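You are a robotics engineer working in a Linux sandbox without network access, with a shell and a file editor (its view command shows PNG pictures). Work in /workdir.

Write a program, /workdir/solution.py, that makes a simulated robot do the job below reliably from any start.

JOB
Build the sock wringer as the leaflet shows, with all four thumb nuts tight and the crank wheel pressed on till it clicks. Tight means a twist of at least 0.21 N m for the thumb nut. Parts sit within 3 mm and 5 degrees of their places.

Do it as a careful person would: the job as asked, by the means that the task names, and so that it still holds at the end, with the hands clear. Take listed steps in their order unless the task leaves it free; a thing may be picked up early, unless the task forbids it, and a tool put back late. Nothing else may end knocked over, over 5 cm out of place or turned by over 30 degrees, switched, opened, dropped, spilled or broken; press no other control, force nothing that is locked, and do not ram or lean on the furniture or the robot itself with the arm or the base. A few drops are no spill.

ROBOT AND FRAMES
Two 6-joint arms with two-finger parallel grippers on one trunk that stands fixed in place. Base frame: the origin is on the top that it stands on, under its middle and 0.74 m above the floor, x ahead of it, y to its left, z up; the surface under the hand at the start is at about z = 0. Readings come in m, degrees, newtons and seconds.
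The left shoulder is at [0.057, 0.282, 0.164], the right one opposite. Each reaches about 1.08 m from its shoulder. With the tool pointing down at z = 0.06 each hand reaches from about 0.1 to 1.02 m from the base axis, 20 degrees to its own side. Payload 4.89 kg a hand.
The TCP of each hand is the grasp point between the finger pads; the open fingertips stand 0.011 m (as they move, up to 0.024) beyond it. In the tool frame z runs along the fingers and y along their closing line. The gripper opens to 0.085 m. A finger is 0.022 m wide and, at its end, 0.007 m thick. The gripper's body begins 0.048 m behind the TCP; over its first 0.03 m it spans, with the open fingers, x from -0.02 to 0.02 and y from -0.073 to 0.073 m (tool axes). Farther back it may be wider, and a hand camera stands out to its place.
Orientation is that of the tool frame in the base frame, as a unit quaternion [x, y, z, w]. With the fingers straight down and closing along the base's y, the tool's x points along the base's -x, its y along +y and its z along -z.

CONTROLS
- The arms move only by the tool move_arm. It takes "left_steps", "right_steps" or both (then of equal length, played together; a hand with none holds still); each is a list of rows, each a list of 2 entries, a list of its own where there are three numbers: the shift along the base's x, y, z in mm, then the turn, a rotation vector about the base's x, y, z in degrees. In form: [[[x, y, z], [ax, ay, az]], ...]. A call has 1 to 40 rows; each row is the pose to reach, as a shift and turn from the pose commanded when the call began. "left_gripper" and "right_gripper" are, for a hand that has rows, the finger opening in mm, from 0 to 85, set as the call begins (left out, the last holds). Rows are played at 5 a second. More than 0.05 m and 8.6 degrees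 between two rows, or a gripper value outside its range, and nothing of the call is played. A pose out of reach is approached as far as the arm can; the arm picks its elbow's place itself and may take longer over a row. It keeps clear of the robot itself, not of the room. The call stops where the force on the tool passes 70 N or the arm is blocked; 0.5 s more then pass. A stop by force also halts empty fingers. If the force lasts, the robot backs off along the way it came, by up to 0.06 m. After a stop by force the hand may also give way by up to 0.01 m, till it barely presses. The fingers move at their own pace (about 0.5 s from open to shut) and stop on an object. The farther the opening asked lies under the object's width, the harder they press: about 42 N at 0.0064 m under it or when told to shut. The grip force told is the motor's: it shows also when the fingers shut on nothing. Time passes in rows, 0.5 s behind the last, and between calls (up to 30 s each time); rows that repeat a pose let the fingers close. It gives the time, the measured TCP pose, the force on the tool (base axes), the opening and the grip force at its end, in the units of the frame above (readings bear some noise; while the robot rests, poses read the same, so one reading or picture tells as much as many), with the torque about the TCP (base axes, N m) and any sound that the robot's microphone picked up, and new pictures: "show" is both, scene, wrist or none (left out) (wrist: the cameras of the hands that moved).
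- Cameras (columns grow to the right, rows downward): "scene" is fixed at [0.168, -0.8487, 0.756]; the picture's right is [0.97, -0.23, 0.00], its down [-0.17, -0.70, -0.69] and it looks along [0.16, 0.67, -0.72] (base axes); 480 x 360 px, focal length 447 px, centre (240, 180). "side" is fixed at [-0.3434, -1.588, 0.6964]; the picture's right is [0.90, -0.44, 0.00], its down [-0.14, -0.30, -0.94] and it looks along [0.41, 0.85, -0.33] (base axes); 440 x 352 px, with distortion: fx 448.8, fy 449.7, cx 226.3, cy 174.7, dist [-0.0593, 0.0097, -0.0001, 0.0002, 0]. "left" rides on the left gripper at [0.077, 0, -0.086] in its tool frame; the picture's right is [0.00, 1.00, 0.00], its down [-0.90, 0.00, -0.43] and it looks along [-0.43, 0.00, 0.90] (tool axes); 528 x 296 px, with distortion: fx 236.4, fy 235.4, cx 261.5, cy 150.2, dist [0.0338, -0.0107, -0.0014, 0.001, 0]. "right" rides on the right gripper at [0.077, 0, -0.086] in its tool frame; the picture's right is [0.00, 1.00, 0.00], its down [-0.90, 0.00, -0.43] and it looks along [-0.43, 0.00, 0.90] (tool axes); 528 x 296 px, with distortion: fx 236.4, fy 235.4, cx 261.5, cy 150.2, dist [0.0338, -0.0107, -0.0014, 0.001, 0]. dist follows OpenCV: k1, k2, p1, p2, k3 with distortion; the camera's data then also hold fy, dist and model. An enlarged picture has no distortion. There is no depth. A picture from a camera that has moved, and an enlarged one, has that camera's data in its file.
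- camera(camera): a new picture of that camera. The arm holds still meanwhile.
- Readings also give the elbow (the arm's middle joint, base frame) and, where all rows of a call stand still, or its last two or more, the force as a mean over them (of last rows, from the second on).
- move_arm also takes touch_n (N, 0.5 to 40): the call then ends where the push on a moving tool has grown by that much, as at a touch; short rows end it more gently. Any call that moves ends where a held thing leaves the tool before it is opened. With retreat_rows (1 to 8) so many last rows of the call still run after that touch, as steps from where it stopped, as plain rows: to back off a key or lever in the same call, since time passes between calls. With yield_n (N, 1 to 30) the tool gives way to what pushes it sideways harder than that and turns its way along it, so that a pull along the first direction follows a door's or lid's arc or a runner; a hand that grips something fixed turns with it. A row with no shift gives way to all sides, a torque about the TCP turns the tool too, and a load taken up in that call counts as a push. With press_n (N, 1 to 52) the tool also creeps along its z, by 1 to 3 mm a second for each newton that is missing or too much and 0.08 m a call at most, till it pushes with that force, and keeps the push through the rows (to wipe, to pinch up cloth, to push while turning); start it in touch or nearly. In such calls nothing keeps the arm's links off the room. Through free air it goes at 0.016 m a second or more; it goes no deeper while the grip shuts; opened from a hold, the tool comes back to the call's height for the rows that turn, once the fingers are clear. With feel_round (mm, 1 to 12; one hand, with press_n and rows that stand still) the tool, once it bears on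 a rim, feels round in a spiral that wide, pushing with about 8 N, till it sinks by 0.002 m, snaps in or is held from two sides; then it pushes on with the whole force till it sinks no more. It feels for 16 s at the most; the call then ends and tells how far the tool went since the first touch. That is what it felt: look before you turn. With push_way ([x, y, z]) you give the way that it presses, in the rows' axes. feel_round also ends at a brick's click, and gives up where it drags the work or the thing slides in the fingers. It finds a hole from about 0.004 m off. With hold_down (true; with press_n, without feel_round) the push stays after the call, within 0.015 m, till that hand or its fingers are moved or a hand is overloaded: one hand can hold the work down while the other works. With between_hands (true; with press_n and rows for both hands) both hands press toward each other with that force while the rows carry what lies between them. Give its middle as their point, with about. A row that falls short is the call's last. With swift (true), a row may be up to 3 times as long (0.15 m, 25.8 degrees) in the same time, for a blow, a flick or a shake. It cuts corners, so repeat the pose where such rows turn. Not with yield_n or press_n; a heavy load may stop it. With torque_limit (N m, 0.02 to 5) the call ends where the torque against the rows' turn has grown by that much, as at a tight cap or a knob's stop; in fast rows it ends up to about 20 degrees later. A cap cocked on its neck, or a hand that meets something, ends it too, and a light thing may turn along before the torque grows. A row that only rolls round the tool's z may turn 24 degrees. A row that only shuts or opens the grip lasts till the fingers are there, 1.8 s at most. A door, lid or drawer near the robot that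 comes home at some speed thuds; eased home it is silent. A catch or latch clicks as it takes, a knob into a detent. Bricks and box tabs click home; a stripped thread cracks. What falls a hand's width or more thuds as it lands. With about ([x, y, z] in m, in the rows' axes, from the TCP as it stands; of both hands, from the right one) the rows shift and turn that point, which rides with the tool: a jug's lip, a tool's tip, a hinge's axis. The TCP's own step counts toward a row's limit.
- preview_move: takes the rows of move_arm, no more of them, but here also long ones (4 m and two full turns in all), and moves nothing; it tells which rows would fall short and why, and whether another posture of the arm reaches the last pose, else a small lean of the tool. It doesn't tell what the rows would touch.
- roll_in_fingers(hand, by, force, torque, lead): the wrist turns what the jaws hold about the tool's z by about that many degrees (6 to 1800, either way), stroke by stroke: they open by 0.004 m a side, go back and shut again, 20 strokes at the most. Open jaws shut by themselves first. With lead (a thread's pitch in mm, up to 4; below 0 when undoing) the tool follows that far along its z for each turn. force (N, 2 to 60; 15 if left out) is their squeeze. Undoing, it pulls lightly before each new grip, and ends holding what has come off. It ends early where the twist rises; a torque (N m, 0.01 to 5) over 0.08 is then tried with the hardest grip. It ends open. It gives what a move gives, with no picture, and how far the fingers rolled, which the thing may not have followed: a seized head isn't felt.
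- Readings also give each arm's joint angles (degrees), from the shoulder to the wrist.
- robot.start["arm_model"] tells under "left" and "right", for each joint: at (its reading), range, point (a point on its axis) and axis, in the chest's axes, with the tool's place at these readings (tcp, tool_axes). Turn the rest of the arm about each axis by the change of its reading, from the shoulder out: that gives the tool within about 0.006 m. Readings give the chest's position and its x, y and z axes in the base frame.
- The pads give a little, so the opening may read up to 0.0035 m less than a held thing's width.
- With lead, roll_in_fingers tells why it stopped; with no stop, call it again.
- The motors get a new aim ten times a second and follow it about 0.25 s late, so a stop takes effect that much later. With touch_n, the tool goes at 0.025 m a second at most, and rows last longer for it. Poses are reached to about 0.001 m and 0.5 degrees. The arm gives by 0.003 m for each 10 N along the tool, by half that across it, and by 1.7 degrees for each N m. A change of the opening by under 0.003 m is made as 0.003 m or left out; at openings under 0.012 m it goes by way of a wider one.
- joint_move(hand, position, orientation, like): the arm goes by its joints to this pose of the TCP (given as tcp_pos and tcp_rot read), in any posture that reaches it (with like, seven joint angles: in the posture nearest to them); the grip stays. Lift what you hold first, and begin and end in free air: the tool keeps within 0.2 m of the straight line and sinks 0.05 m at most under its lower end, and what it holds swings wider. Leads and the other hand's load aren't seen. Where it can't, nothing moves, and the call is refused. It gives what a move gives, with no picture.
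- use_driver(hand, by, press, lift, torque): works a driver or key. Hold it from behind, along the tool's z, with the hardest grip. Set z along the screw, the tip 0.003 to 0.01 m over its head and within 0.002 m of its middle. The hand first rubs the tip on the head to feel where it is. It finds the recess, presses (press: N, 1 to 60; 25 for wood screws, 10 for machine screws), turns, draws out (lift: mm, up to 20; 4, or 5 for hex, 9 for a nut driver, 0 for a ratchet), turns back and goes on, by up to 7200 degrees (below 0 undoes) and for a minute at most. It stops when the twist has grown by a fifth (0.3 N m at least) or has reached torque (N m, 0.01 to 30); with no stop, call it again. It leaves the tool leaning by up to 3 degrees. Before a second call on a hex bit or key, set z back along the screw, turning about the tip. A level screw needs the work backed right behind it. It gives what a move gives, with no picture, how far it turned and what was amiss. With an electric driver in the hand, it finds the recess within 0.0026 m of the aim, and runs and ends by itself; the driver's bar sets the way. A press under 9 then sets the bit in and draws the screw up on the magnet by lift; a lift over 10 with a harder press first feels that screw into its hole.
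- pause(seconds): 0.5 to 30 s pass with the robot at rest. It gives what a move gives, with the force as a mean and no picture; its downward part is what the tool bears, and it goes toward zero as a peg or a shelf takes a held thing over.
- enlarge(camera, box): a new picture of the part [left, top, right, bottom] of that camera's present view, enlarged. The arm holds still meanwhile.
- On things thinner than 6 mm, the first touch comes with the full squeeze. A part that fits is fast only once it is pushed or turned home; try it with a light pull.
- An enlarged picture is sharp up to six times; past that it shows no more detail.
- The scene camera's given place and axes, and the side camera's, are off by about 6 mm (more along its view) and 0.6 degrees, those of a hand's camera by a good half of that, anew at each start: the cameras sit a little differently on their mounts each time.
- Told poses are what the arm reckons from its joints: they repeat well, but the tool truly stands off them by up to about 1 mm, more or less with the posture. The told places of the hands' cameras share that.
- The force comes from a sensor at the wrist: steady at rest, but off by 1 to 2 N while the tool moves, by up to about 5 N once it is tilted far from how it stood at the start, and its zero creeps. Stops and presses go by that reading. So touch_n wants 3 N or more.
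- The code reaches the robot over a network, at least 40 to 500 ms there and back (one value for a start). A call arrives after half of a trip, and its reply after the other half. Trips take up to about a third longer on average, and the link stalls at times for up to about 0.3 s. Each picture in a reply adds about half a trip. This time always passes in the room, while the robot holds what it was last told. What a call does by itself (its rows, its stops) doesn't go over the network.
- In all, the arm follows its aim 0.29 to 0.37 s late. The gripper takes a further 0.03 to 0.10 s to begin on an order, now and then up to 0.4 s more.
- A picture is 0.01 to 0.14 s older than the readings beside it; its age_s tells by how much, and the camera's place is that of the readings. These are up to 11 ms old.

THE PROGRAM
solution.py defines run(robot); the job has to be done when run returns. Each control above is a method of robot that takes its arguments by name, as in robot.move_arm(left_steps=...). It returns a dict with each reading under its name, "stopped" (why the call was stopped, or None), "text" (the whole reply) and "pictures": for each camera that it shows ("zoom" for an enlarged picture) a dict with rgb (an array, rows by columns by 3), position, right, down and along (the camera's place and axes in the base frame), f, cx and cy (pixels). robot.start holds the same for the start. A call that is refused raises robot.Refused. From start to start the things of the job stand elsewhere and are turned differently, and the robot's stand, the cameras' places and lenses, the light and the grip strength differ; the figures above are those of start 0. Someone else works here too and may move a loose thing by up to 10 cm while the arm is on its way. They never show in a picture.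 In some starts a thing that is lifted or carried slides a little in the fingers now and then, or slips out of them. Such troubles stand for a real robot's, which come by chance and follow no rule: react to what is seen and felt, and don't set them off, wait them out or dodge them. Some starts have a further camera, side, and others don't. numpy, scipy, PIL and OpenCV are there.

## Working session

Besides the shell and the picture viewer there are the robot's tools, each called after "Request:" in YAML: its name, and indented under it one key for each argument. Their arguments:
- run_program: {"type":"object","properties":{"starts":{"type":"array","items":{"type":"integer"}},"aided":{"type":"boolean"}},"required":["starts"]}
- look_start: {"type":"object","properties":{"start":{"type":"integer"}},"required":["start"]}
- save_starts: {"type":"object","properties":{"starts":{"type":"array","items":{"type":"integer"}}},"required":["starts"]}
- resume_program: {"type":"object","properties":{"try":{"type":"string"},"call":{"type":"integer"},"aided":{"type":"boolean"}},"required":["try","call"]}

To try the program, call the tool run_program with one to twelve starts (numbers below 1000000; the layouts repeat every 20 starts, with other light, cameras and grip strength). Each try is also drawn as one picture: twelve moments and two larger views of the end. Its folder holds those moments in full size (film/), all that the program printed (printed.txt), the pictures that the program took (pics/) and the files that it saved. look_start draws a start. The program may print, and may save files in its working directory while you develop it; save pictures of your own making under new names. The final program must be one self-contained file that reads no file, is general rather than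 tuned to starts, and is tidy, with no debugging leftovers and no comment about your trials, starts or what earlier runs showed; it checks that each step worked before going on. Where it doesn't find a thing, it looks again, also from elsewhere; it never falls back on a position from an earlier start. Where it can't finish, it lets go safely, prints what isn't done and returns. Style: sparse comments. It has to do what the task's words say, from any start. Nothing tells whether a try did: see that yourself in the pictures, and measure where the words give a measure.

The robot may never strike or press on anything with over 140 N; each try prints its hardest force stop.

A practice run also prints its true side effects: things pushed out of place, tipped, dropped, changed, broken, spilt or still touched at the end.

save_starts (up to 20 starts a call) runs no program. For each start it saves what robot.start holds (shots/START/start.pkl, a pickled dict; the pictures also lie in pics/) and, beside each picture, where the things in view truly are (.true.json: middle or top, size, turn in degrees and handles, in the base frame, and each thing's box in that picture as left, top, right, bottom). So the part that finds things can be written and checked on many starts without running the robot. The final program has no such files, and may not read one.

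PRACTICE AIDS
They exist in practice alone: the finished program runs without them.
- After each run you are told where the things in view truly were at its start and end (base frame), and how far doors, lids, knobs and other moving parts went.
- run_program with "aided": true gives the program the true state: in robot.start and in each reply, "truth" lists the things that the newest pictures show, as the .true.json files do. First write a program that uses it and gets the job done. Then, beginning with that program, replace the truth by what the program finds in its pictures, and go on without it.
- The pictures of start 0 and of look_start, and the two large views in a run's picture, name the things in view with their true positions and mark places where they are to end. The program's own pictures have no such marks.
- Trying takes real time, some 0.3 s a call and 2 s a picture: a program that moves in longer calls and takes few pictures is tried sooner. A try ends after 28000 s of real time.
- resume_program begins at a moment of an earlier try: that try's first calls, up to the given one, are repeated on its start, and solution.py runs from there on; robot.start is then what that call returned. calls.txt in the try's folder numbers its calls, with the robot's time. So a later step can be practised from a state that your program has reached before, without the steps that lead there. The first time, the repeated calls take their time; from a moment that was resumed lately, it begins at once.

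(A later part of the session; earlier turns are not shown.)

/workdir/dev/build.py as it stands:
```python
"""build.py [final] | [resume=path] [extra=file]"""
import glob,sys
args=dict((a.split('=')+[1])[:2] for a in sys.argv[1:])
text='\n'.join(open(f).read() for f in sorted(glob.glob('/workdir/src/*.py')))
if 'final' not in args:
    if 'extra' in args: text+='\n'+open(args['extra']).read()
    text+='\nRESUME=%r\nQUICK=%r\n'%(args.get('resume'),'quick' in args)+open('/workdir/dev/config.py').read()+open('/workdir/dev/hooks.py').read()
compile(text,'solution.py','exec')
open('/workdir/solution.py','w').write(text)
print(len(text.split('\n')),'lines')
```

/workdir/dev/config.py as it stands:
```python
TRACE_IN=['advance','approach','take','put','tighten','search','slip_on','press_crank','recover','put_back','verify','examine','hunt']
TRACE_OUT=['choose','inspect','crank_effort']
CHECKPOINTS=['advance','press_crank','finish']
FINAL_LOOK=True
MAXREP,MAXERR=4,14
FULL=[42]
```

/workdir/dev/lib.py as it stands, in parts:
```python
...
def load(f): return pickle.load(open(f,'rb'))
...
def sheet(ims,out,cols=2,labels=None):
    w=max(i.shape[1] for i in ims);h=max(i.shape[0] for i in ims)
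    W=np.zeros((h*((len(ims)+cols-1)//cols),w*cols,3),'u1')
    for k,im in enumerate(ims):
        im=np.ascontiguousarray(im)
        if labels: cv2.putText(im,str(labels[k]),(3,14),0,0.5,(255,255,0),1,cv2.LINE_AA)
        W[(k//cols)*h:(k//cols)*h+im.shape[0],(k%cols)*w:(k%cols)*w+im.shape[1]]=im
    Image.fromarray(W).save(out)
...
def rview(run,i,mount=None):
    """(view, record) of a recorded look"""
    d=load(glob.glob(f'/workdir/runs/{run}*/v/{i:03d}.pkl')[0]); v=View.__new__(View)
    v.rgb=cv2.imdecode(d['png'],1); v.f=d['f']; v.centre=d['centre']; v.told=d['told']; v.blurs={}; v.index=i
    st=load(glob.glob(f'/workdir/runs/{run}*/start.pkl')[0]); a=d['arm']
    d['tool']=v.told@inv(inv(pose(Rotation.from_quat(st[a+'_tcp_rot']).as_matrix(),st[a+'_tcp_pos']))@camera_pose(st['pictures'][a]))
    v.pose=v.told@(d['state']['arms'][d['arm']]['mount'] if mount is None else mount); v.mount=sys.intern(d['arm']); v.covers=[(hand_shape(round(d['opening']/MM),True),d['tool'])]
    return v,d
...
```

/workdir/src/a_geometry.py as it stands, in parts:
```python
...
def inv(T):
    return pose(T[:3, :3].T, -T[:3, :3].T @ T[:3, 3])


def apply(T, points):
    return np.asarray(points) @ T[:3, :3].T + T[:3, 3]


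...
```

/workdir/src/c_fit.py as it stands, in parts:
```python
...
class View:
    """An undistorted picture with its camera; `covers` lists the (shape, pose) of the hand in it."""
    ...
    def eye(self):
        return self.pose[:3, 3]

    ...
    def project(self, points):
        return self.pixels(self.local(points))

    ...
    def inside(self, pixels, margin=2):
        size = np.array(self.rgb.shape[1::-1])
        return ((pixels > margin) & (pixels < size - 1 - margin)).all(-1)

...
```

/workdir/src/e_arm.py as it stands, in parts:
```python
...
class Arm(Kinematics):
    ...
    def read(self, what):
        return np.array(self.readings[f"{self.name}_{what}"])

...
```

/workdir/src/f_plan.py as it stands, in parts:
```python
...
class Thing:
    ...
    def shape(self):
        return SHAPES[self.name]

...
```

```bash
cd /workdir && cat src/g_bench.py
```

```text
# ---------------------------------------------------------------- the table and what lies on it

TABLE = np.array([(-0.1, -0.7), (0.62, 0.7)])
TABLE_TOP = np.column_stack([TABLE, (0.005, 0.04)])
FAR_SIDE = np.array([(0.5, -0.3), (0.75, 0.3)])
STATIONS = [("right", 0.42, -0.4), ("right", 0.33, -0.1), ("left", 0.42, 0.22), ("left", 0.19, 0.17)]
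FURTHER = [("right", 0.16, 0.0), ("right", 0.19, -0.25), ("left", 0.3, 0.5), ("right", 0.25, -0.55), ("left", 0.45, -0.05)]


def believed(fitted, name):
    if name in FIXTURES:
        return fitted.support > 0.3 and fitted.score > 0.62
    return fitted.support > 0.42 and fitted.score > 0.8


class Bench:
    """What is known of the things on the table, and the looking that keeps it true."""

    def __init__(self, robot):
        readings, self.sounds = dict(robot.start), set()
        self.arms = {name: Arm(robot, name, readings, self.sounds) for name in ("right", "left")}
        self.arms["right"].other, self.arms["left"].other = self.arms["left"], self.arms["right"]
        self.things = []

    def named(self, name):
        return [t for t in self.things if t.name == name]

    @property
    def base(self):
        return self.named("base")[0]

    def others(self, *without):
        return [(t.shape, t.pose) for t in self.things if t not in without]

    def ground(self, x, y, inset=0.0):
        spots = np.stack([x, y, 0 * x], -1)
        within = [(np.abs(apply(inv(t.pose), spots)) < t.shape.high - inset)[..., :2].all(-1) for t in self.things if t.name in BOARDS]
        return BOARD * MM * np.any(within, 0)

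    def missing(self):
        return [name for name, kind in KINDS.items() if len(self.named(name)) < kind.count]

    def travel(self, arm, T, opening=None, then=()):
        """Takes a hand to a pose, with the other arm clear of that and of the poses that come then."""
        goal, other = arm.joints(T), arm.other
        if goal is None:
            raise Blocked("a pose is out of reach")
        obstacles, speed = Obstacles([t for t in self.things if t is not arm.held]), 0.7 if arm.held else 1.0
        needed = [arm.links(q) for q in map(arm.joints, [T, *then]) if q is not None]
        stands = [other.angles] + ([] if other.held or other.engaged else PARKS)
        stands = [(i, q) for i, q in enumerate(stands) if all(clear_of_arm(links, other.links(q)) for links in needed)]
        here = arm.joints(arm.pose)
        here, now = arm.angles if here is None else here, other.links(other.angles)
        # The other arm stays, or steps aside at once, or only after this one has drawn back.
        for tries, wait, (moves, stand) in itertools.product((0, 80), (here, PARKS[0]), stands):
            if wait is not here and not moves:
                continue
            legs = [(arm, here, wait, now, opening)] * (wait is not here)
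            legs += [(other, other.angles, stand, arm.links(wait), None)] * (moves > 0)
            legs += [(arm, wait, goal, other.links(stand), opening)]
            paths = list(itertools.takewhile(bool, (route(*leg, obstacles, tries) for leg in legs)))
            if len(paths) == len(legs):
                for (mover, *_, width), path in zip(legs, paths):
                    mover.follow(path, width, speed)
                return
        raise Blocked("no clear way was found")

    def park(self, arm):
        if not any(np.abs(arm.angles - park).max() < 3 for park in PARKS):
            self.travel(arm, arm.tool(PARKS[0]))

    def hover(self, arm, eye, sight=-EZ):
        """Brings a hand's camera to a place from where it has a free view along `sight`."""
        R = aligning(-EZ, sight) @ turn(EY, 12) @ DOWN
        self.park(arm.other)
        self.travel(arm, moved(R, eye - apply(R, arm.camera[:3, 3])), 0.085)

    def look_round(self, box):
        """Views of a box from several sides, all by one hand."""
        middle = box.mean(0)
        for arm in sorted(self.arms.values(), key=lambda arm: -arm.side * middle[1]):
            views = []
            for offset in np.array([(-0.13, 0, 0.33), (-0.02, 0.13, 0.33), (0.09, 0, 0.34), (-0.02, -0.13, 0.33)]):
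                with suppress(Blocked):
                    self.hover(arm, middle + offset, -offset)
                    views.append(arm.look(list(itertools.product(*box.T)), 1.9))
            if len(views) > 1:
                return views
        raise Blocked("no hand gets a view")

    def overview(self, name, x, y, z=0.45, density=1.55):
        """A wide view from high over a spot."""
        arm = self.arms[name]
        self.hover(arm, (x, y, z))
        return arm.look([(x + a * z, y + b * z, 0) for a in (-0.33, 0.45 if density > 1 else 1) for b in (-0.93, 0.93)], density)

    def find(self, names, views, region=TABLE):
        """Adds the things of these kinds that the views show and that are not yet known."""
        for name in [name for name in names if region is FAR_SIDE or name != "leaflet"]:
            count = KINDS[name].count - len(self.named(name))
            ground = (lambda x, y: 0.0) if name in FIXTURES else self.ground
            for found in detect(name, views, region, ground, self.others(), count) if count else ():
                if believed(found, name):
                    self.things.append(Thing(name, self.settled(name, found, views, self.others())))

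    def sort_boards(self, views):
        """The two boards differ only a little in length, so both ways to name them are weighed."""
        boards = [t for t in self.things if t.name in BOARDS]
        options = [[(name, refine(KINDS[name], t.pose, views, self.others(*boards))) for name, t in zip(names, boards)]
                   for names in (BOARDS, BOARDS[::-1])]
        for thing, (name, fitted) in zip(boards, max(options, key=lambda option: sum(f.support for _, f in option))):
            thing.name, thing.pose = name, fitted.pose

    def find_anyhow(self, views, box):
        """Adds the missing parts that lie within a box, at whatever height and slant."""
        for name in [name for name in self.missing() if name not in FIXTURES]:
            while name in self.missing():
                found = locate(KINDS[name], views, box, self.others())
                if not believed(found, name) or found.support < 0.5:
                    break
                self.things.append(Thing(name, self.settled(name, found, views, self.others())))

    def settled(self, name, fitted, views, others):
        """A fitted pose, kept above the ground, and laid flat on it if the views bear that out as well."""
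        shape, T = SHAPES[name], fitted.pose
        views = showing(views, T, shape)
        if self.on_stud(name, T):
            return shift(*T[:3, 3])
        if name in FIXTURES or not views:
            return T
        sight = sum(unit(v.eye - T[:3, 3]) for v in views)
        if KINDS[name].round and abs(T[2, 2]) < 0.7:
            up = unit(EZ - T[2, 2] * T[:3, 2])
        else:
            k = np.argmax(np.abs(T[2, :3]))
            up = T[:3, k] * np.sign(T[2, k])
        flat = resting(shape, aligning(up, EZ) @ T, *T[:2, 3], self.ground(*T[:2, 3]))
        sunk = flat[2, 3] - T[2, 3]
        if angle(up, EZ) < 15 and sunk > -0.012:
            flat = fit(shape, moved(flat, sight * (1, 1, 0) * sunk / sight[2]), views, others, (2, 1.2, 0.7, 0.5), FLAT)
            if flat.support > 0.85 * fitted.support or angle(up, EZ) < 2.5 and abs(sunk) < 2 * MM:
                T = flat.pose
        x, y, z = apply(T, shape.cloud).T
        return levelled(name, moved(T, sight / sight[2] * max(0.0, (self.ground(x, y, 0.004) - z).max())))

    def calibrate(self, arm):
        arm.go(placed(arm.pose, (*arm.pose[:2, 3], max(0.38, arm.pose[2, 3]))), 0.085)
        for park in PARKS:
            if arm.calibrate():
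                return
            with suppress(Blocked):
                self.travel(arm, arm.tool(park))
        raise Failure(f"the {arm.name} camera does not show the fingers")

    def survey(self):
        for arm in self.arms.values():
            self.calibrate(arm)
        for x, y in ((0.5, -0.05), (0.45, -0.15), (0.52, 0.05)):
            self.things = []
            ahead = self.overview("right", x, y, 0.55, 0.5)
            views = [self.overview(*station) for station in STATIONS]
            self.find(["leaflet"], [ahead], FAR_SIDE)
            self.find(FIXTURES, views)
            self.sort_boards(views)
            self.find(self.missing(), views)
            self.find_anyhow(views[:2], np.minimum(TABLE_TOP, (1, 0.05, 1)))
            self.find_anyhow(views[2:], np.maximum(TABLE_TOP, (-1, 0, 0)))
            self.search(self.missing(), FURTHER)
            if self.named("base") and self.named("leaflet"):
                return
        raise Failure("the base and the leaflet were not found")

    def search(self, names, stations):
        """Looks from one station after another till no thing of these kinds is missing."""
        for station in stations:
            if set(names) & set(self.missing()):
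                with suppress(Blocked):
                    view = self.overview(*station)
                    self.update([view])
                    self.find_anyhow([view], TABLE_TOP)

    def examine(self, point):
        """Looks at a spot from several sides and finds all that lies there anew."""
        box = point * (1, 1, 0) + [(-0.12, -0.12, 0), (0.12, 0.12, 0.16)]
        views = self.look_round(box)
        if np.linalg.norm(point[:2] - self.base.pose[:2, 3]) < 0.15:
            self.sight_base(views)
        self.update(views)
        self.find_anyhow(views, box)

    def update(self, views):
        """Forgets the loose things that the views show to be gone, and finds them anew."""
        for thing in [t for t in self.things if t.loose and not any(t is arm.held for arm in self.arms.values())]:
            kind, others = KINDS[thing.name], self.others(thing)
            clear = [v for v in views if self.in_sight(thing, v)]
            if clear:
                fitted = refine(kind, thing.pose, clear, others)
                if fitted.support < 0.6:
                    fitted = refine(kind, thing.pose, clear, others, thorough=True)
                if not believed(fitted, thing.name):
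                    self.things.remove(thing)
                elif judge(kind.shape, thing.pose, clear, others).support < 0.8 * fitted.support:
                    thing.pose = self.settled(thing.name, fitted, clear, others)
        self.find([name for name in self.missing() if name not in FIXTURES], views)

    def in_sight(self, thing, view):
        faces = view.faces(thing.shape, thing.pose)
        seen = view.inside(view.project(faces)) & view.unhidden(faces, self.others(thing))
        return len(faces) > 0 and seen.mean() > 0.8 and angle(view.eye - thing.pose[:3, 3], EZ) < 50

    def inspect(self, part, views):
        """Fits a loose part to close views. Tells whether it is still there."""
        kind, others = KINDS[part.name], self.others(part)
        fitted = refine(kind, part.pose, views, others, thorough=True)
        if fitted.support < 0.7:
            box = part.pose[:3, 3] + np.array([[-0.025], [0.025]])
            fitted = max(fitted, locate(kind, views, box, others), key=lambda f: f.score)
        T = self.settled(part.name, fitted, views, others)
        # The newest view is the one that the hand goes in from, so it has the last word.
        last = fit(kind.shape, T, views[-1:], others, (1.5, 1, 0.6), stiffness((1, 1, 0.03), 0.03))
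        there = any(believed(rate(kind, f, views[-1:], others), part.name)
                    for f in (last, judge(kind.shape, fitted.pose, views[-1:], others)))
        if there:
            part.pose = placed(T, last.pose[:3, 3]) if last.support > 0.42 else T
        return there

    def move_base(self, T):
        self.base.pose = T
        for thing in self.things:
            if thing.seat is not None:
                thing.pose = T @ thing.seat

    def over_base(self, part):
        return (np.abs(apply(inv(self.base.pose), part.pose[:3, 3])) < self.base.shape.high + 0.005)[:2].all()

    def on_stud(self, name, T):
        """Whether this is a nut that sits on a stud. Its thread may have caught, so it must not be lifted."""
        if name != "nut" or not self.named("base"):
            return False
        x, y, z = np.abs(apply(inv(self.base.pose), T[:3, 3])) / MM
        return np.hypot(x - STUD_X, y - STUD_Y) < 7 and abs(z - STUD_TOP) < 10

    def stack(self):
        """The base with the parts that have no play on it as one shape, and all else."""
        members = [t for t in self.things if t.seat is not None and t.name in ("block", "plate", "bridge")]
        group = Group([(self.base.shape, np.eye(4))] + [(t.shape, t.seat) for t in members])
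        return group, self.others(self.base, *members)

    def sight_base(self, views):
        """Trims the base's pose by the views, or finds that it has been pushed a little."""
        (shape, others), start = self.stack(), moved(self.base.pose, -self.base.pose[2, 3] * EZ)
        fitted = fit(shape, start, views, others, (2.5, 1.5, 1, 0.7, 0.5), stiffness((0.9, 0.9, 0.3), (0.05, 0.05, 0.3)))
        if fitted.support < 0.6:
            pushed = fit(shape, start, views, others, (7, 5, 3, 2, 1.2, 0.7, 0.5), FLAT)
            fitted = pushed if pushed.support > fitted.support + 0.12 else fitted
        if fitted.support < 0.33:
            raise Failure("the base is not where it was")
        self.move_base(placed(turn(EZ, heading(fitted.pose[:3, 0])), fitted.pose[:3, 3]))

    def find_base(self, view):
        """Finds the base again, with what is on it, near where it stood."""
        old, (shape, others) = self.base.pose, self.stack()
        region = old[:2, 3] + np.array([[-0.13], [0.13]])
        hints = sorted(search(KINDS["base"], view, region, lambda x, y: 0.0, ()), key=lambda hint: -hint[0])
        starts = [T if T[:3, 0] @ old[:3, 0] > 0 else T @ turn(EZ, 180) for _, T in hints[:6]]
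        fits = [fit(shape, T, [view], (), (8, 5, 3, 1.5, 1, 0.6), FLAT) for T in [moved(old, -old[2, 3] * EZ), *starts]]
        best = max(fits, key=lambda f: f.support)
        if best.support > 0.3:
            self.move_base(best.pose)

    def look_over(self, point):
        """A wide view of a spot's surroundings, by the hand that gets there."""
        x, y = np.clip(point[:2], (0.14, -0.58), (0.47, 0.58))
        for name in ("left", "right") if y > 0 else ("right", "left"):
            with suppress(Blocked):
                return self.overview(name, x, y)
        raise Blocked("no hand gets a view")

    def spots(self, part):
        """Free, flat places to put a part down on, the best first."""
        grid = np.array([(x, y, 0.004) for x in np.arange(0.16, 0.47, 0.02) for y in np.arange(-0.4, 0.5, 0.02)])
        room = np.full(len(grid), 0.13)
        for thing in self.things:
            if thing.name in BOARDS:
                own = np.abs(apply(inv(thing.pose), grid)[:, :2]) - thing.shape.high[:2]
                edge = np.abs(own.max(1)) if thing.name == "parts board" else own.max(1)
                room[edge < part.shape.reach + 0.006] = 0
            elif thing is not part:
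                low = apply(thing.pose, thing.shape.cloud[::3])
                room = np.minimum(room, cKDTree(low[:, :2]).query(grid[:, :2])[0] - 0.04 * (thing.name == "leaflet"))
        merit = room - 0.06 * np.linalg.norm(grid[:, :2] - (0.3, part.pose[1, 3] / 2), axis=1)
        spots = []
        for i in np.argsort(-merit):
            if room[i] > part.shape.reach + 0.01 and all(np.linalg.norm(grid[i] - s) > 0.12 for s in spots):
                spots.append(grid[i])
        return spots[:3]
```

```bash
cd /workdir && cat > dev/t70.py <<'E'
exec(open('/workdir/dev/lib.py').read())
ims=[]
for run in ('035_start72','035_start75'):
    n=len(glob.glob(f'runs/{run}/v/*.pkl')); v,d=rview(run,n)
    ims.append(cv2.resize(v.rgb,(1000,int(1000*v.rgb.shape[0]/v.rgb.shape[1])),interpolation=cv2.INTER_AREA))
    print(run,n,v.rgb.shape)
sheet(ims,'pics/end035.png',1)
E
python3 dev/t70.py
```

```text
035_start72 127 (1053, 1450, 3)
035_start75 116 (1066, 1451, 3)
```

View /workdir/pics/end035.png

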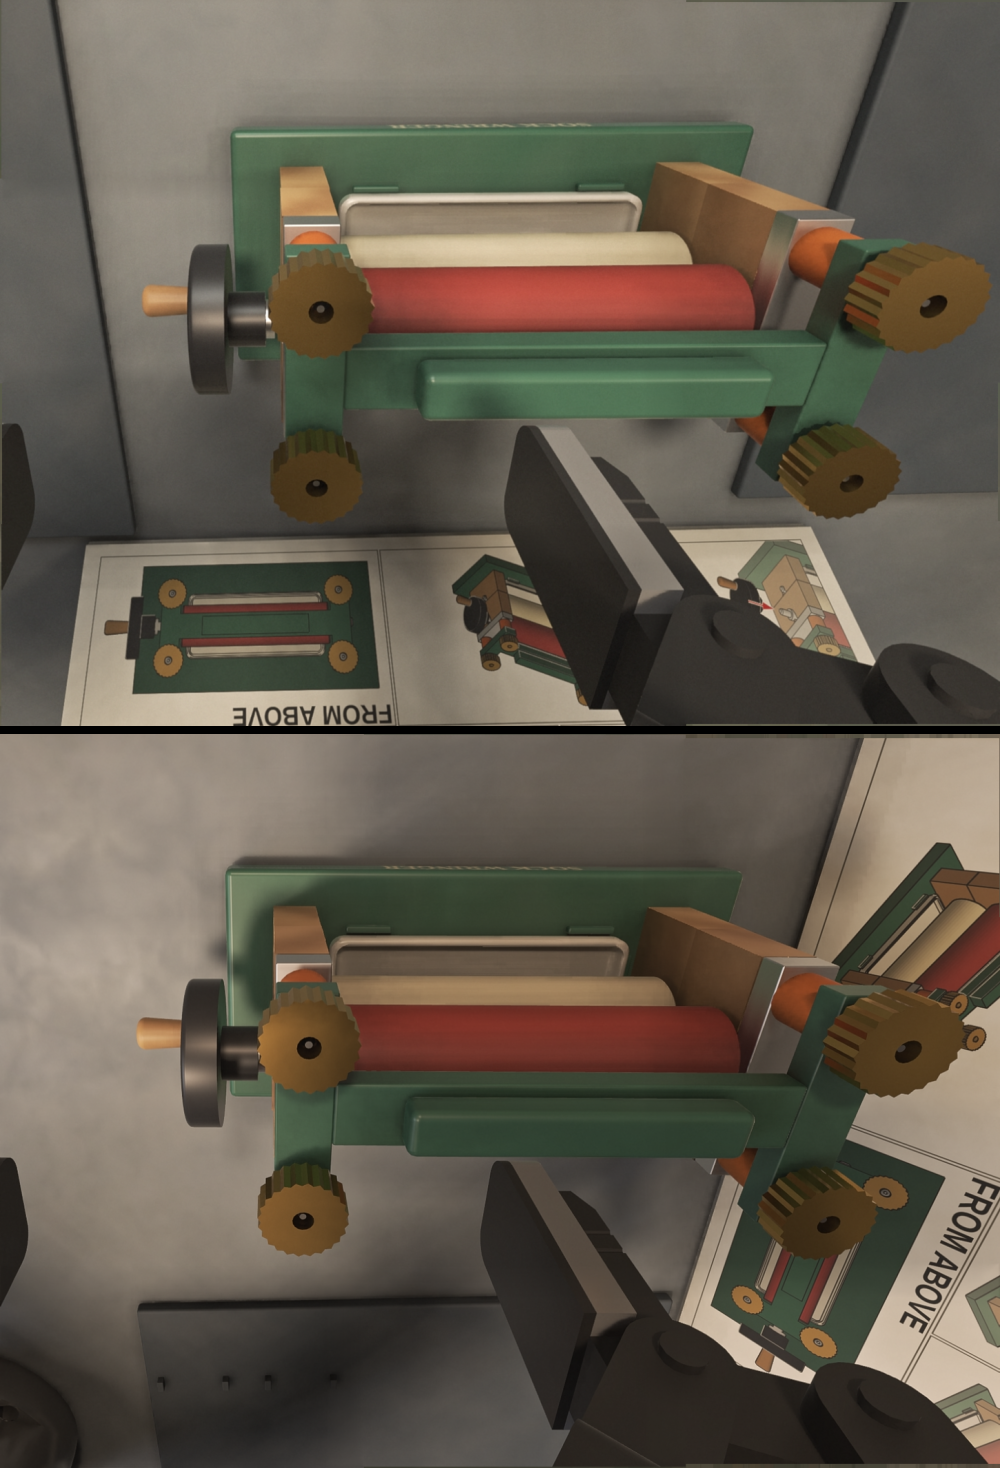

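```bash
cd /workdir && cp -r src src_bak_035 && grep -n "blurred\|\.blurs" src/*.py | cut -c1-160
```

```text
src/c_fit.py:34:        self.blurs = {}
src/c_fit.py:39:        logs = np.log(self.blurred(1) + 6)
src/c_fit.py:43:        glare = np.clip((self.blurred(1).max(-1) - 212) / 55, 0, 0.55)
src/c_fit.py:67:    def blurred(self, sigma):
src/c_fit.py:69:        if level not in self.blurs:
src/c_fit.py:70:            self.blurs[level] = cv2.GaussianBlur(self.rgb.astype(np.float32), (0, 0), 0.7 * 2 ** (level / 2))
src/c_fit.py:71:        return self.blurs[level]
src/c_fit.py:124:    values = sample(view.blurred(0.8 * step), grid)
```

```bash
cd /workdir && cat src/e_arm.py
```

```text
# ---------------------------------------------------------------- the arms and hands

UPPER_ARM, FOREARM, WRIST_LINK, WRIST_ASIDE, SHOULDER_ASIDE, TOOL_LENGTH = 0.425, 0.392, 0.1, 0.134, 0.138, 0.242
FLIP = np.diag([-1.0, 1.0, -1.0])


def fingertip(opening):
    """How far the fingertips stand beyond the TCP."""
    return (-32.5 + np.sqrt(57.15 ** 2 - (opening / MM / 2 - 5.2) ** 2)) * MM


@functools.cache
def hand_shape(opening_mm, bare=False):
    """The gripper in its tool frame; the bare one is only the fingers."""
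    half, tip = opening_mm / 2, fingertip(opening_mm * MM) / MM
    spans = []
    for s in (-1, 1):
        spans += [(-11, 11, s * half, s * (half + 7), tip - 38, tip),
                  (-10, 10, s * half, s * (half + 13), tip - 40, tip - 4),
                  (-19, 19, s * half, s * (half + 18), tip - 60, tip - 35),
                  (-15, 15, s * (half + 10), s * (half + 25), tip - 72, tip - 41),
                  (-15, 15, s * (half + 25), s * max(half + 34, 50), tip - 72, tip - 45)]
    if not bare:
        spans += [(-20, 20, -63 - 0.3 * half, 63 + 0.3 * half, -101, -46), (-57, -30, -17, 17, -123, -79),
                  (62, 100, -16, 16, -118, -79), (36, 72, -7, 7, -129, -100)]
    shape = Shape(1)
    for span in np.reshape(spans, (-1, 3, 2)):
        shape.box(span.mean(1), np.ptp(span, axis=1), edges=False, skin=False)
    if not bare:
        shape.drum(0, 0, -190, -99, 39, rims=(False, False), skin=False, sides=False)
    return shape.done(9 * MM)


def make_pads():
    """The edges of the wide open finger pads that the hand's camera sees."""
    s = Shape(1.5)
    rear, tip = -26.4, 11.1
    for side in (-1, 1):
        inner, seam, outer = side * 42.55, side * 44.03, side * 49.08
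        s.box((0, (inner + outer) / 2, (rear + tip) / 2), (22, 6.5, tip - rear), edges=False, skin=False)
        for x, y, normal in ((11, inner, EX), (11, seam, EX), (11, outer, EX), (-11, inner, -side * EY)):
            s.line((x, y, rear + 1), (x, y, tip - 5), normal)
        s.line((-10, inner, rear), (10, inner, rear), -side * EY)
        s.line((11, seam + side / 2, rear), (11, outer - side / 2, rear), EX, weight=3)
        s.line((11, inner + side / 2, tip), (11, outer - side / 2, tip), EX, EZ, weight=3, fillet=5)
    return s.done()


PADS = make_pads()


def find_pads(view, tool):
    """Fits the pads to a view whose camera may sit some millimetres off its told place."""
    best = Fit(tool)
    for span, count, reaches in ((5, 4, (2.5, 1.5, 0.8, 0.4)), (1.4, 3, (1, 0.6, 0.4))):
        grid = itertools.product(np.linspace(-span, span, count) * MM, repeat=3)
        starts = [moved(best.pose, view.pose[:3, :3] @ step) for step in grid]
        best = max((fit(PADS, T, [view], (), reaches, stiffness(3, 0.3)) for T in starts), key=lambda f: f.support)
    return fit(PADS, best.pose, [view], (), (0.5, 0.3, 0.3), stiffness(20, 2))


class Kinematics:
    """One six-joint arm with its elbow up. Joint angles are in degrees, from the shoulder out."""

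    def __init__(self, start, name):
        model = start["arm_model"][name]
        self.side = 1 if name == "left" else -1
        self.shoulder = np.array(start["chest position"]) + model["point"][0]
        self.limits = np.delete(np.array(model["range"], float), 2, axis=0) + (3, -3)

    def chain(self, q):
        """Forward and inward directions, elbow, forearm's end, wrist centre and tool pose."""
        swing = turn(EZ, -self.side * q[0])[:3, :3]
        ahead, inward = swing[:, 0], -self.side * swing[:, 1]
        a, b, pitch = np.radians([q[1], q[1] + q[2], q[1] + q[2] - q[3]])
        elbow = self.shoulder + UPPER_ARM * (np.sin(a) * ahead + np.cos(a) * EZ)
        end = elbow + FOREARM * (np.sin(b) * ahead + np.cos(b) * EZ)
        wrist = end + WRIST_LINK * (np.cos(pitch) * ahead - np.sin(pitch) * EZ) + WRIST_ASIDE * inward
        R = (swing @ rotation(pitch * EY) @ rotation(self.side * np.radians(q[4] - 90) * EX)
             @ rotation(self.side * np.radians(q[5]) * EZ) @ FLIP)
        return inward, elbow, end, wrist, pose(R, wrist + TOOL_LENGTH * R[:, 2])

    def tool(self, q):
        return self.chain(q)[-1]

    def joints(self, T):
        """The joint angles for a tool pose, or None where it is out of reach."""
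        wrist = T[:3, 3] - TOOL_LENGTH * T[:3, 2] - self.shoulder
        square = wrist[0] ** 2 + wrist[1] ** 2 - WRIST_ASIDE ** 2
        if square < 0.07 ** 2:
            return None
        swing = np.arctan2(wrist[1], wrist[0]) + self.side * np.arctan2(WRIST_ASIDE, np.sqrt(square))
        R = rotation(-swing * EZ) @ T[:3, :3] @ FLIP
        pitch, lean, roll = np.arctan2(R[0, 2], R[2, 2]), -np.arcsin(np.clip(R[1, 2], -1, 1)), np.arctan2(R[1, 0], R[1, 1])
        ahead, up = np.sqrt(square) - WRIST_LINK * np.cos(pitch), wrist[2] + WRIST_LINK * np.sin(pitch)
        cosine = (ahead ** 2 + up ** 2 - UPPER_ARM ** 2 - FOREARM ** 2) / (2 * UPPER_ARM * FOREARM)
        if abs(cosine) > 0.97 or abs(lean) > np.radians(68):
            return None
        bend = np.arccos(cosine)
        rise = np.arctan2(ahead, up) - np.arctan2(FOREARM * np.sin(bend), UPPER_ARM + FOREARM * cosine)
        q = np.degrees([-self.side * swing, rise, bend, rise + bend - pitch, np.pi / 2 + self.side * lean, self.side * roll])
        return q if ((q > self.limits[:, 0]) & (q < self.limits[:, 1])).all() else None

    def links(self, q):
        """The arm as capsules (two ends and a radius), from the pedestal to the hand camera."""
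        inward, elbow, end, wrist, T = self.chain(q)
        shoulder, aside = self.shoulder, SHOULDER_ASIDE * inward
        on_tool = apply(T, [(0, 0, -0.12), (0, -0.05, -0.07), (0, 0.05, -0.07), (0, 0, -0.03), (0, 0, 0),
                            (-0.035, 0, -0.1), (0.085, 0, -0.1)])
        capsules = [(shoulder * (1, 1, 0), shoulder, 0.075), (shoulder, shoulder + 1.15 * aside, 0.062),
                    (shoulder + aside, elbow + aside, 0.052), (elbow, elbow + 1.1 * aside, 0.058),
                    (elbow, end, 0.042), (end - 0.02 * inward, end + WRIST_ASIDE * inward, 0.042),
                    (end + WRIST_ASIDE * inward, wrist, 0.042), (wrist - 0.02 * T[:3, 2], on_tool[0], 0.042),
                    (on_tool[1], on_tool[2], 0.036), (on_tool[3], on_tool[4], 0.035), (on_tool[5], on_tool[6], 0.028)]
        return np.array([[*a, *b, r] for a, b, r in capsules])


def gaps(first, second):
    """The gaps between all capsules of one set and all of another."""
    a, u = first[:, None, :3], first[:, None, 3:6] - first[:, None, :3]
    b, v = second[None, :, :3], second[None, :, 3:6] - second[None, :, :3]
    uu, vv, uv = (u * u).sum(-1), (v * v).sum(-1), (u * v).sum(-1)
    ud, vd = (u * (b - a)).sum(-1), (v * (b - a)).sum(-1)
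    s = np.clip((ud * vv - vd * uv) / np.maximum(uu * vv - uv ** 2, 1e-12), 0, 1)
    t = np.clip((s * uv - vd) / vv, 0, 1)
    s = np.clip((t * uv + ud) / uu, 0, 1)
    return np.linalg.norm(a + s[..., None] * u - b - t[..., None] * v, axis=-1) - first[:, 6:] - second[:, 6]


POST = np.array([[-0.07, 0, 0.09, 0.06, 0, 0.09, 0.04], [0, 0, 0, 0, 0, 0.07, 0.055], [0, 0, 0.12, -0.17, 0, 0.8, 0.03]])
PARKS = [np.array([swing, -10, 95, 85, 90, 0.0]) for swing in (-40, -5, -75, -110)]


def body_gap(links):
    """The room between an arm and the trunk or its own shoulder; below zero the robot may refuse the pose."""
    return min(gaps(links[2:], POST).min() - 0.022, gaps(links[:3], links[5:]).min() - 0.032)


def clear_of_arm(links, other, room=0.04):
    return gaps(links[2:], other).min() > room and gaps(links[1:2], other[2:]).min() > room


class Blocked(Failure):
    """A move fell short or met something."""


class Arm(Kinematics):
    """Moves one arm and takes its pictures. Both arms share the newest readings and what was heard."""

    def __init__(self, robot, name, readings, sounds):
        super().__init__(robot.start, name)
        self.robot, self.name, self.readings, self.sounds = robot, name, readings, sounds
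        picture = robot.start["pictures"][name]
        self.camera = inv(self.pose) @ camera_pose(picture)
        self.lens = picture["f"], np.array([picture["cx"], picture["cy"]]), np.array(picture["rgb"].shape[1::-1])
        self.mount, self.aim = np.eye(4), self.pose
        self.other, self.held, self.hold, self.taken, self.engaged = None, None, None, None, False

    def read(self, what):
        return np.array(self.readings[f"{self.name}_{what}"])

    @property
    def pose(self):
        return pose(Rotation.from_quat(self.read("tcp_rot")).as_matrix(), self.read("tcp_pos"))

    @property
    def angles(self):
        return np.delete(self.read("joint angles"), 2)

    @property
    def opening(self):
        return float(np.clip(self.read("opening"), 0, 0.085))

    @property
    def holding(self):
        return self.read("grasp_force") > 5 and self.opening > self.taken[1].grasp.width - 5 * MM

    def call(self, control, **arguments):
        try:
            reply = getattr(self.robot, control)(**arguments)
        except self.robot.Refused as refusal:
            raise Blocked(str(refusal)) from None
        self.readings.update(reply)
        self.sounds.add(str(reply.get("heard")))
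        if self.held:
            self.held.pose = self.pose @ self.hold
        return reply

    def rows(self, poses):
        return [[list((T[:3, 3] - self.aim[:3, 3]) / MM), list(np.degrees(rotvec(T @ inv(self.aim))))] for T in poses]

    def play(self, poses, opening=None, **options):
        """Plays the poses as rows. Tells whether a touch, or another stop that was asked for, ended them."""
        if opening is not None:
            options[f"{self.name}_gripper"] = float(np.clip(opening / MM, 0, 85))
        while poses:
            count = next((i for i, T in enumerate(poses) if i == 40 or twist(T, self.aim) > 150), len(poses))
            reply = self.call("move_arm", **{f"{self.name}_steps": self.rows(poses[:count])}, **options)
            start, self.aim, played, poses = self.aim, poses[count - 1], poses[:count], poses[count:]
            if "on the row's line" in reply["text"]:
                way = self.aim[:3, 3] - start[:3, 3]
                self.aim = blend(start, self.aim, (self.pose - start)[:3, 3] @ way / max(way @ way, 1e-12))
            elif reply["stopped"] or "out of reach" in reply["text"] or "press_n" in options:
                self.aim = self.pose
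            options.pop(f"{self.name}_gripper", None)
            if "left the tool" in reply["text"]:
                if self.held or self.other.held:
                    raise Failure("the part slipped out of the fingers")
                nearest = np.argmin([distance(T, self.aim) + 0.005 * twist(T, self.aim) for T in played])
                poses = played[min(nearest + 1, count - 1):] * (count > 1) + poses
            elif "out of reach" in reply["text"]:
                raise Blocked("a pose was out of reach")
            elif reply["stopped"]:
                if not options:
                    raise Blocked(reply["stopped"])
                return True
        return False

    def follow(self, path, opening=None, speed=1.0):
        """Follows a finely spaced path, easing in and out."""
        path = [self.aim, *path]
        steps = [max(distance(A, B) / 0.045, twist(A, B) / 7.8, 1e-6) for A, B in zip(path, path[1:])]
        marks = np.r_[0, np.cumsum(steps)]
        count = int(np.ceil(marks[-1] / speed)) + 2
        paces = np.minimum(np.minimum(np.arange(1, count + 1), np.arange(count, 0, -1)) / 3, 1)
        places = np.interp(np.cumsum(paces) / paces.sum() * marks[-1], marks, np.arange(len(path)))
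        poses = [blend(path[int(p)], path[min(int(p) + 1, len(path) - 1)], p % 1) for p in places]
        self.play(poses + poses[-1:], opening)

    def go(self, T, opening=None, speed=1.0):
        self.follow([T], opening, speed)

    def align(self, T):
        """Goes to a pose close by and takes out any error that is more than the joints' play."""
        self.go(T)
        if distance(self.pose, T) > 0.7 * MM or twist(self.pose, T) > 0.6:
            self.aim = self.pose if twist(self.pose, T) > 0.6 else placed(self.aim, self.pose[:3, 3])
            self.go(T)

    def probe(self, by, force, step=2 * MM):
        """Shifts the tool in short rows. Tells whether it touched something on the way."""
        count = int(np.linalg.norm(by) / step) + 1
        return self.play([moved(self.aim, by * (i + 1) / count) for i in range(count)], touch_n=force)

    def press(self, way, force, **options):
        self.play([self.aim] * 3, press_n=force, push_way=[float(v) for v in way], **options)

    def roll(self, degrees, torque):
        """Turns a nut stroke by stroke, following its thread. Gives how far, and whether the torque was reached."""
        reply = self.call("roll_in_fingers", hand=self.name, by=degrees, force=15, torque=torque, lead=int(np.sign(degrees)))
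        self.aim = self.pose
        return reply["fingers rolled"], "torque" in (reply["stopped"] or "")

    def withdraw(self, opening, length=0.1):
        """Opens the fingers and draws the hand back along them."""
        self.held, self.engaged = None, False
        self.grip(opening)
        self.go(self.aim @ shift(z=-length), speed=0.5)

    def reaches(self, T):
        rows = self.rows([T @ shift(z=-back) for back in (0.1, 0.05, 0.02, 0)])
        return "fall short" not in self.robot.preview_move(**{f"{self.name}_steps": rows})["text"]

    def grip(self, opening):
        self.play([self.aim] * 3, opening)

    def look(self, points, density):
        """A view of the points with about that many pixels to the millimetre."""
        self.call("pause", seconds=0.5)
        f, centre, size = self.lens
        local = apply(inv(self.pose @ self.camera @ self.mount), points)
        pixels = centre + f * local[:, :2] / np.maximum(local[:, 2:], 0.02)
        low, high = np.clip(pixels.min(0) - 5, 0, size - 20), np.clip(pixels.max(0) + 5, 20, size)
        tile = size / np.clip(density / MM * np.median(local[:, 2]) / f, 1, 6)
        counts = np.maximum(np.ceil((high - low - 0.25 * tile) / (0.9 * tile)), 1)
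        tile = size * np.clip(np.max((high - low) / (0.9 * counts + 0.1) / size), 1 / 6, 1)
        tiles = []
        for index in itertools.product(*[np.arange(n) - (n - 1) / 2 for n in counts]):
            corner = np.clip((low + high - tile) / 2 + 0.9 * tile * index, 0, size - tile)
            box = [int(round(v)) for v in (*corner, *(corner + tile))]
            tiles.append(self.robot.enlarge(camera=self.name, box=box)["pictures"]["zoom"])
        covers = [(hand_shape(round(self.opening / MM), True), self.pose)]
        return View(tiles, self.mount, covers)

    def calibrate(self):
        """Learns how the camera sits on its mount from a view of the open fingers."""
        self.mount = np.eye(4)
        view = self.look(apply(self.pose, PADS.cloud * 1.1), 4.5)
        view.covers = []
        pads = find_pads(view, self.pose)
        if pads.support > 0.6:
            self.mount = inv(view.pose) @ self.pose @ inv(pads.pose) @ view.pose
        return pads.support > 0.6
```

```bash
cd /workdir && cat > dev/t72.py <<'E'
exec(open('/workdir/dev/lib.py').read())
# views of the base's two long faces in one start
run='035_start75'; ims=[]; lab=[]
best={}
for f in sorted(glob.glob(f'runs/{run}/v/*.pkl')):
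    i=int(f[-7:-4]); d=load(f); th=[t for t in d['state']['things'] if t[0]=='base']
    if not th or d['why'] not in('aim_at','_f','approach'): continue
    v,d=rview(run,i); B=th[0][1]; e=apply(inv(B),v.eye)
    for s in (1,-1):
        c=apply(B,np.array([(x,s*0.06,0.009) for x in(-0.06,0.06)]))
        if v.inside(v.project(c),10).all():
            sc=s*(e[1]-s*0.06)/e[2]
            if sc>best.get(s,(0,))[0]: best[s]=(sc,i)
print(best)
for s,(sc,i) in best.items():
    v,d=rview(run,i); ims.append(cv2.resize(v.rgb,(800,int(800*v.rgb.shape[0]/v.rgb.shape[1])),interpolation=cv2.INTER_AREA)); lab.append(f'side {s} view {i}')
f=np.array(Image.open('runs/035_start72/film/01_46s.png').convert('RGB')); print(f.shape)
h,w=f.shape[:2]; ims.append(cv2.resize(f[int(.42*h):int(.72*h),int(.33*w):int(.63*w)],(800,600),interpolation=cv2.INTER_CUBIC)); lab.append('start 72 from +x')
sheet(ims,'pics/label.png',2,lab)
E
python3 dev/t72.py
```

```text
{1: (np.float64(0.17880707806356644), 99), -1: (np.float64(0.054111685264789655), 42)}
(400, 640, 3)
```

View /workdir/pics/label.png

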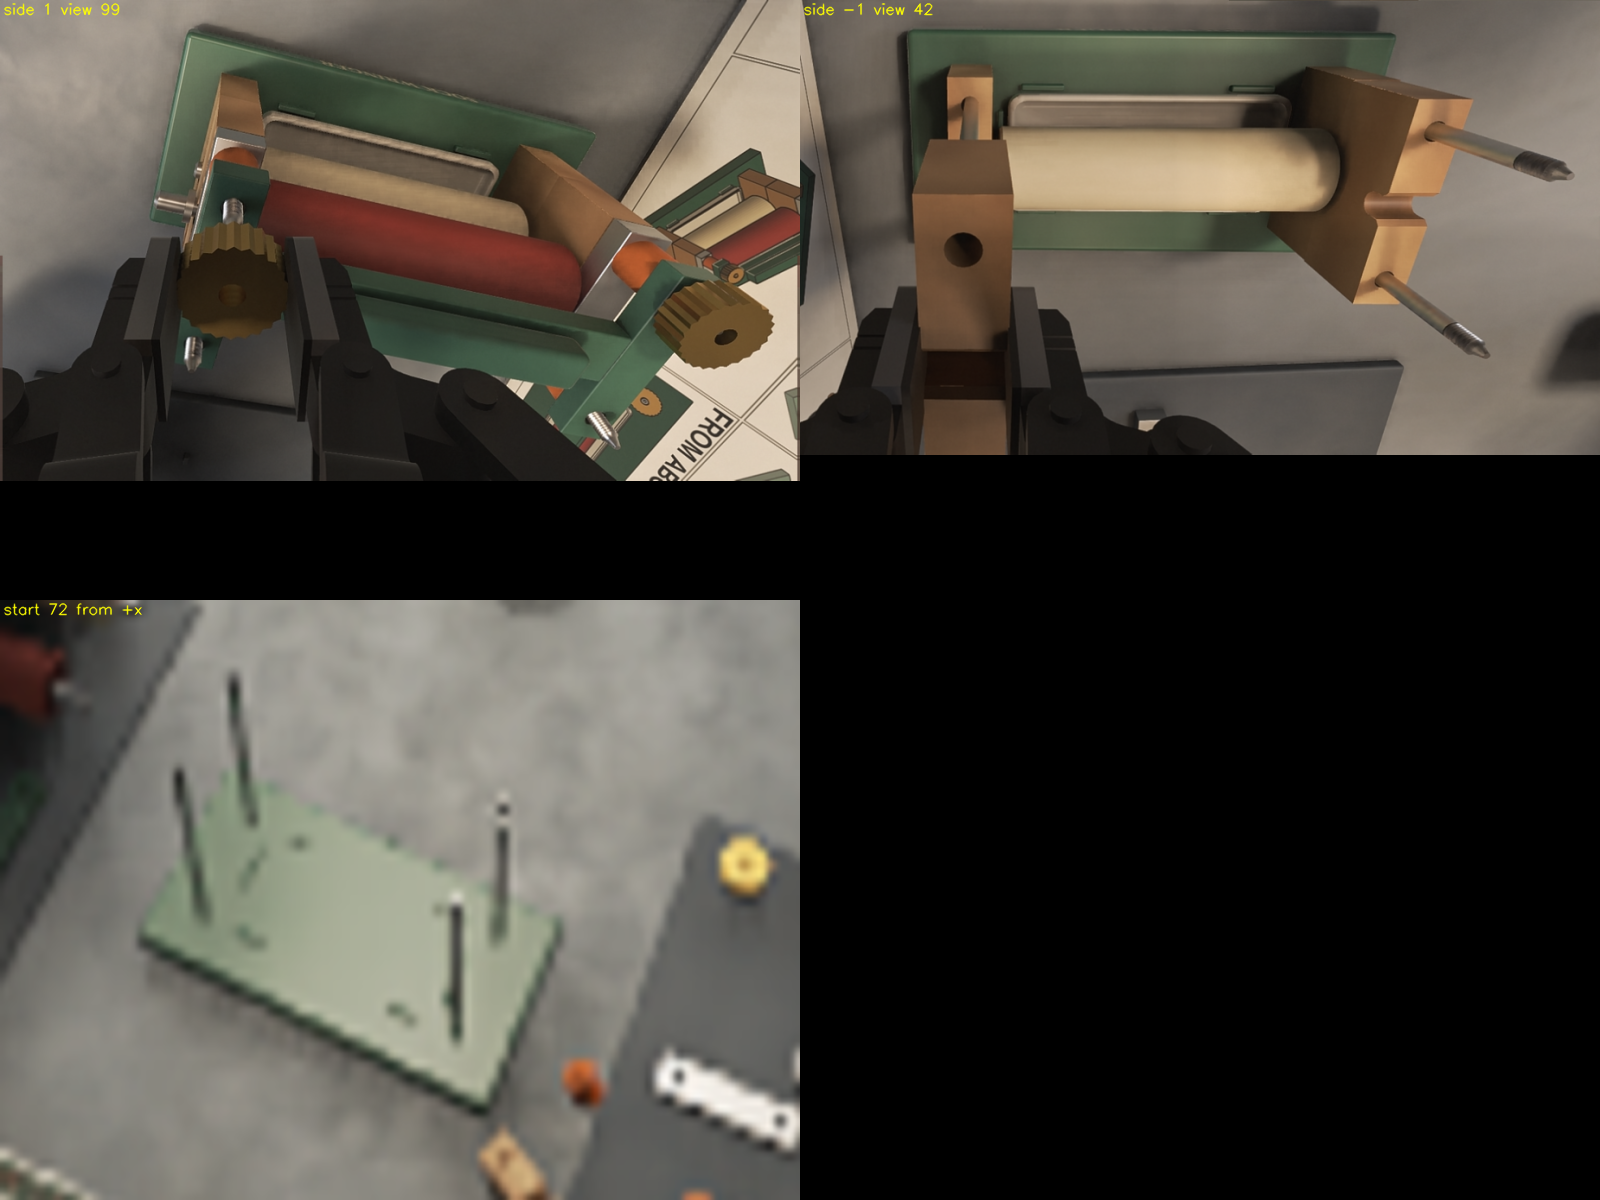

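```bash
cd /workdir && cat > dev/t73.py <<'E'
exec(open('/workdir/dev/lib.py').read())
ims=[]
v,d=rview('035_start75',42); B=[t for t in d['state']['things'] if t[0]=='base'][0][1]
p=v.project(apply(B,np.array([(x,-0.06,0.009) for x in(-0.07,0.07)]))); x0,x1=sorted(p[:,0].astype(int)); y=int(p[:,1].mean())
ims.append(cv2.resize(v.rgb[max(y-25,0):y+25,x0:x1],(1200,300),interpolation=cv2.INTER_CUBIC))
st=load('runs/035_start75/start.pkl'); pic=st['pictures']['scene']; v=View([pic],np.eye(4))
for s in (1035,1055):
    pic=load(f'shots/{s}/start.pkl')['pictures']['scene']; v=View([pic],np.eye(4)); x,y=v.project(apply(B,(0,-0.06,0.009))).astype(int)
    c=v.rgb[y-18:y+18,x-60:x+60]; ims.append(cv2.resize((255*(c/255.)**0.6).astype('u1'),(1200,300),interpolation=cv2.INTER_CUBIC))
sheet(ims,'pics/label.png',1)
E
python3 dev/t73.py
```

```text
(no output)
```

View /workdir/pics/label.png

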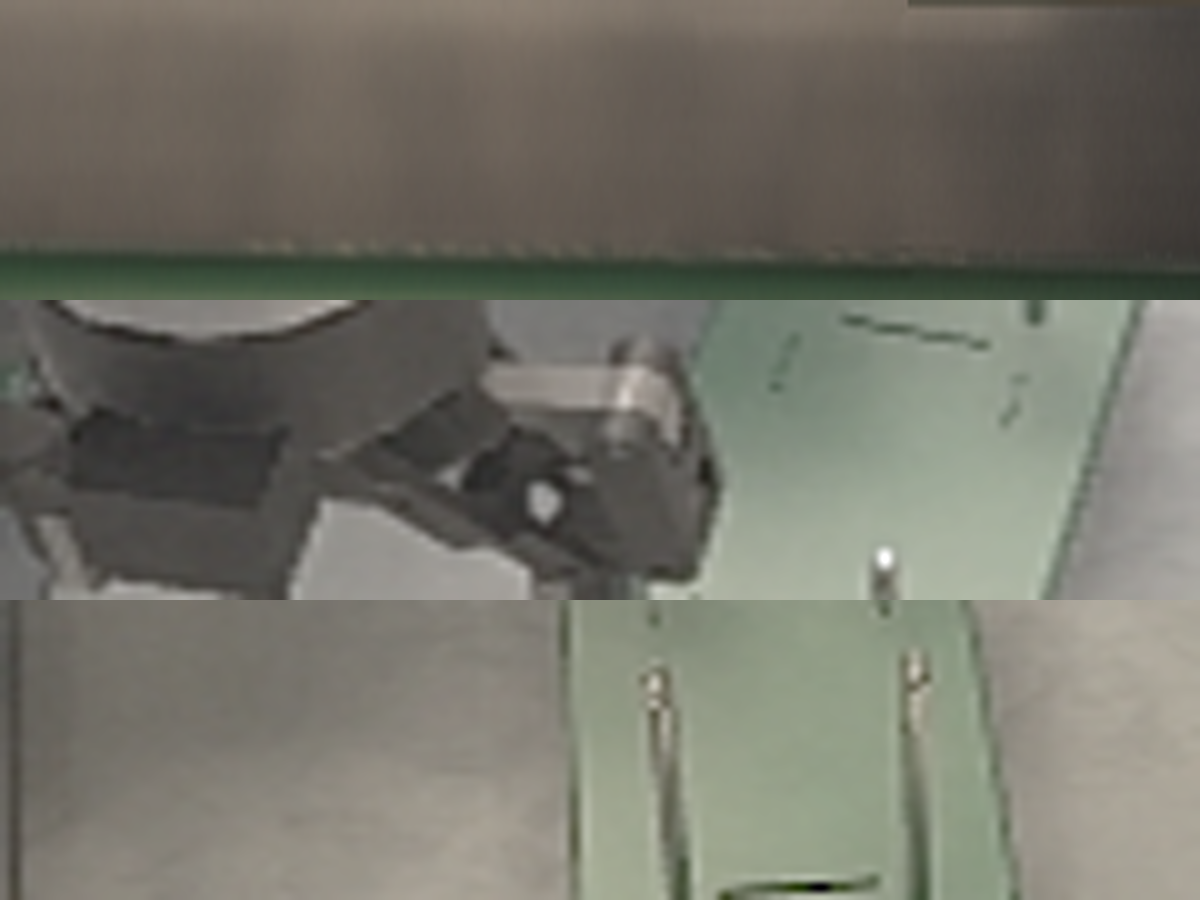

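```bash
cd /workdir && python3 dev/build.py && python3 -c "import ast;ast.parse(open('solution.py').read())" && (nohup sh -c 'while true; do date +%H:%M; free -m | sed -n 2p; sleep 30; done' > /tmp/mem.log 2>&1 &) ; sleep 1; cat /tmp/mem.log
```

```text
2527 lines
19:02
Mem:            3984         408        3421          13         392        3575
```

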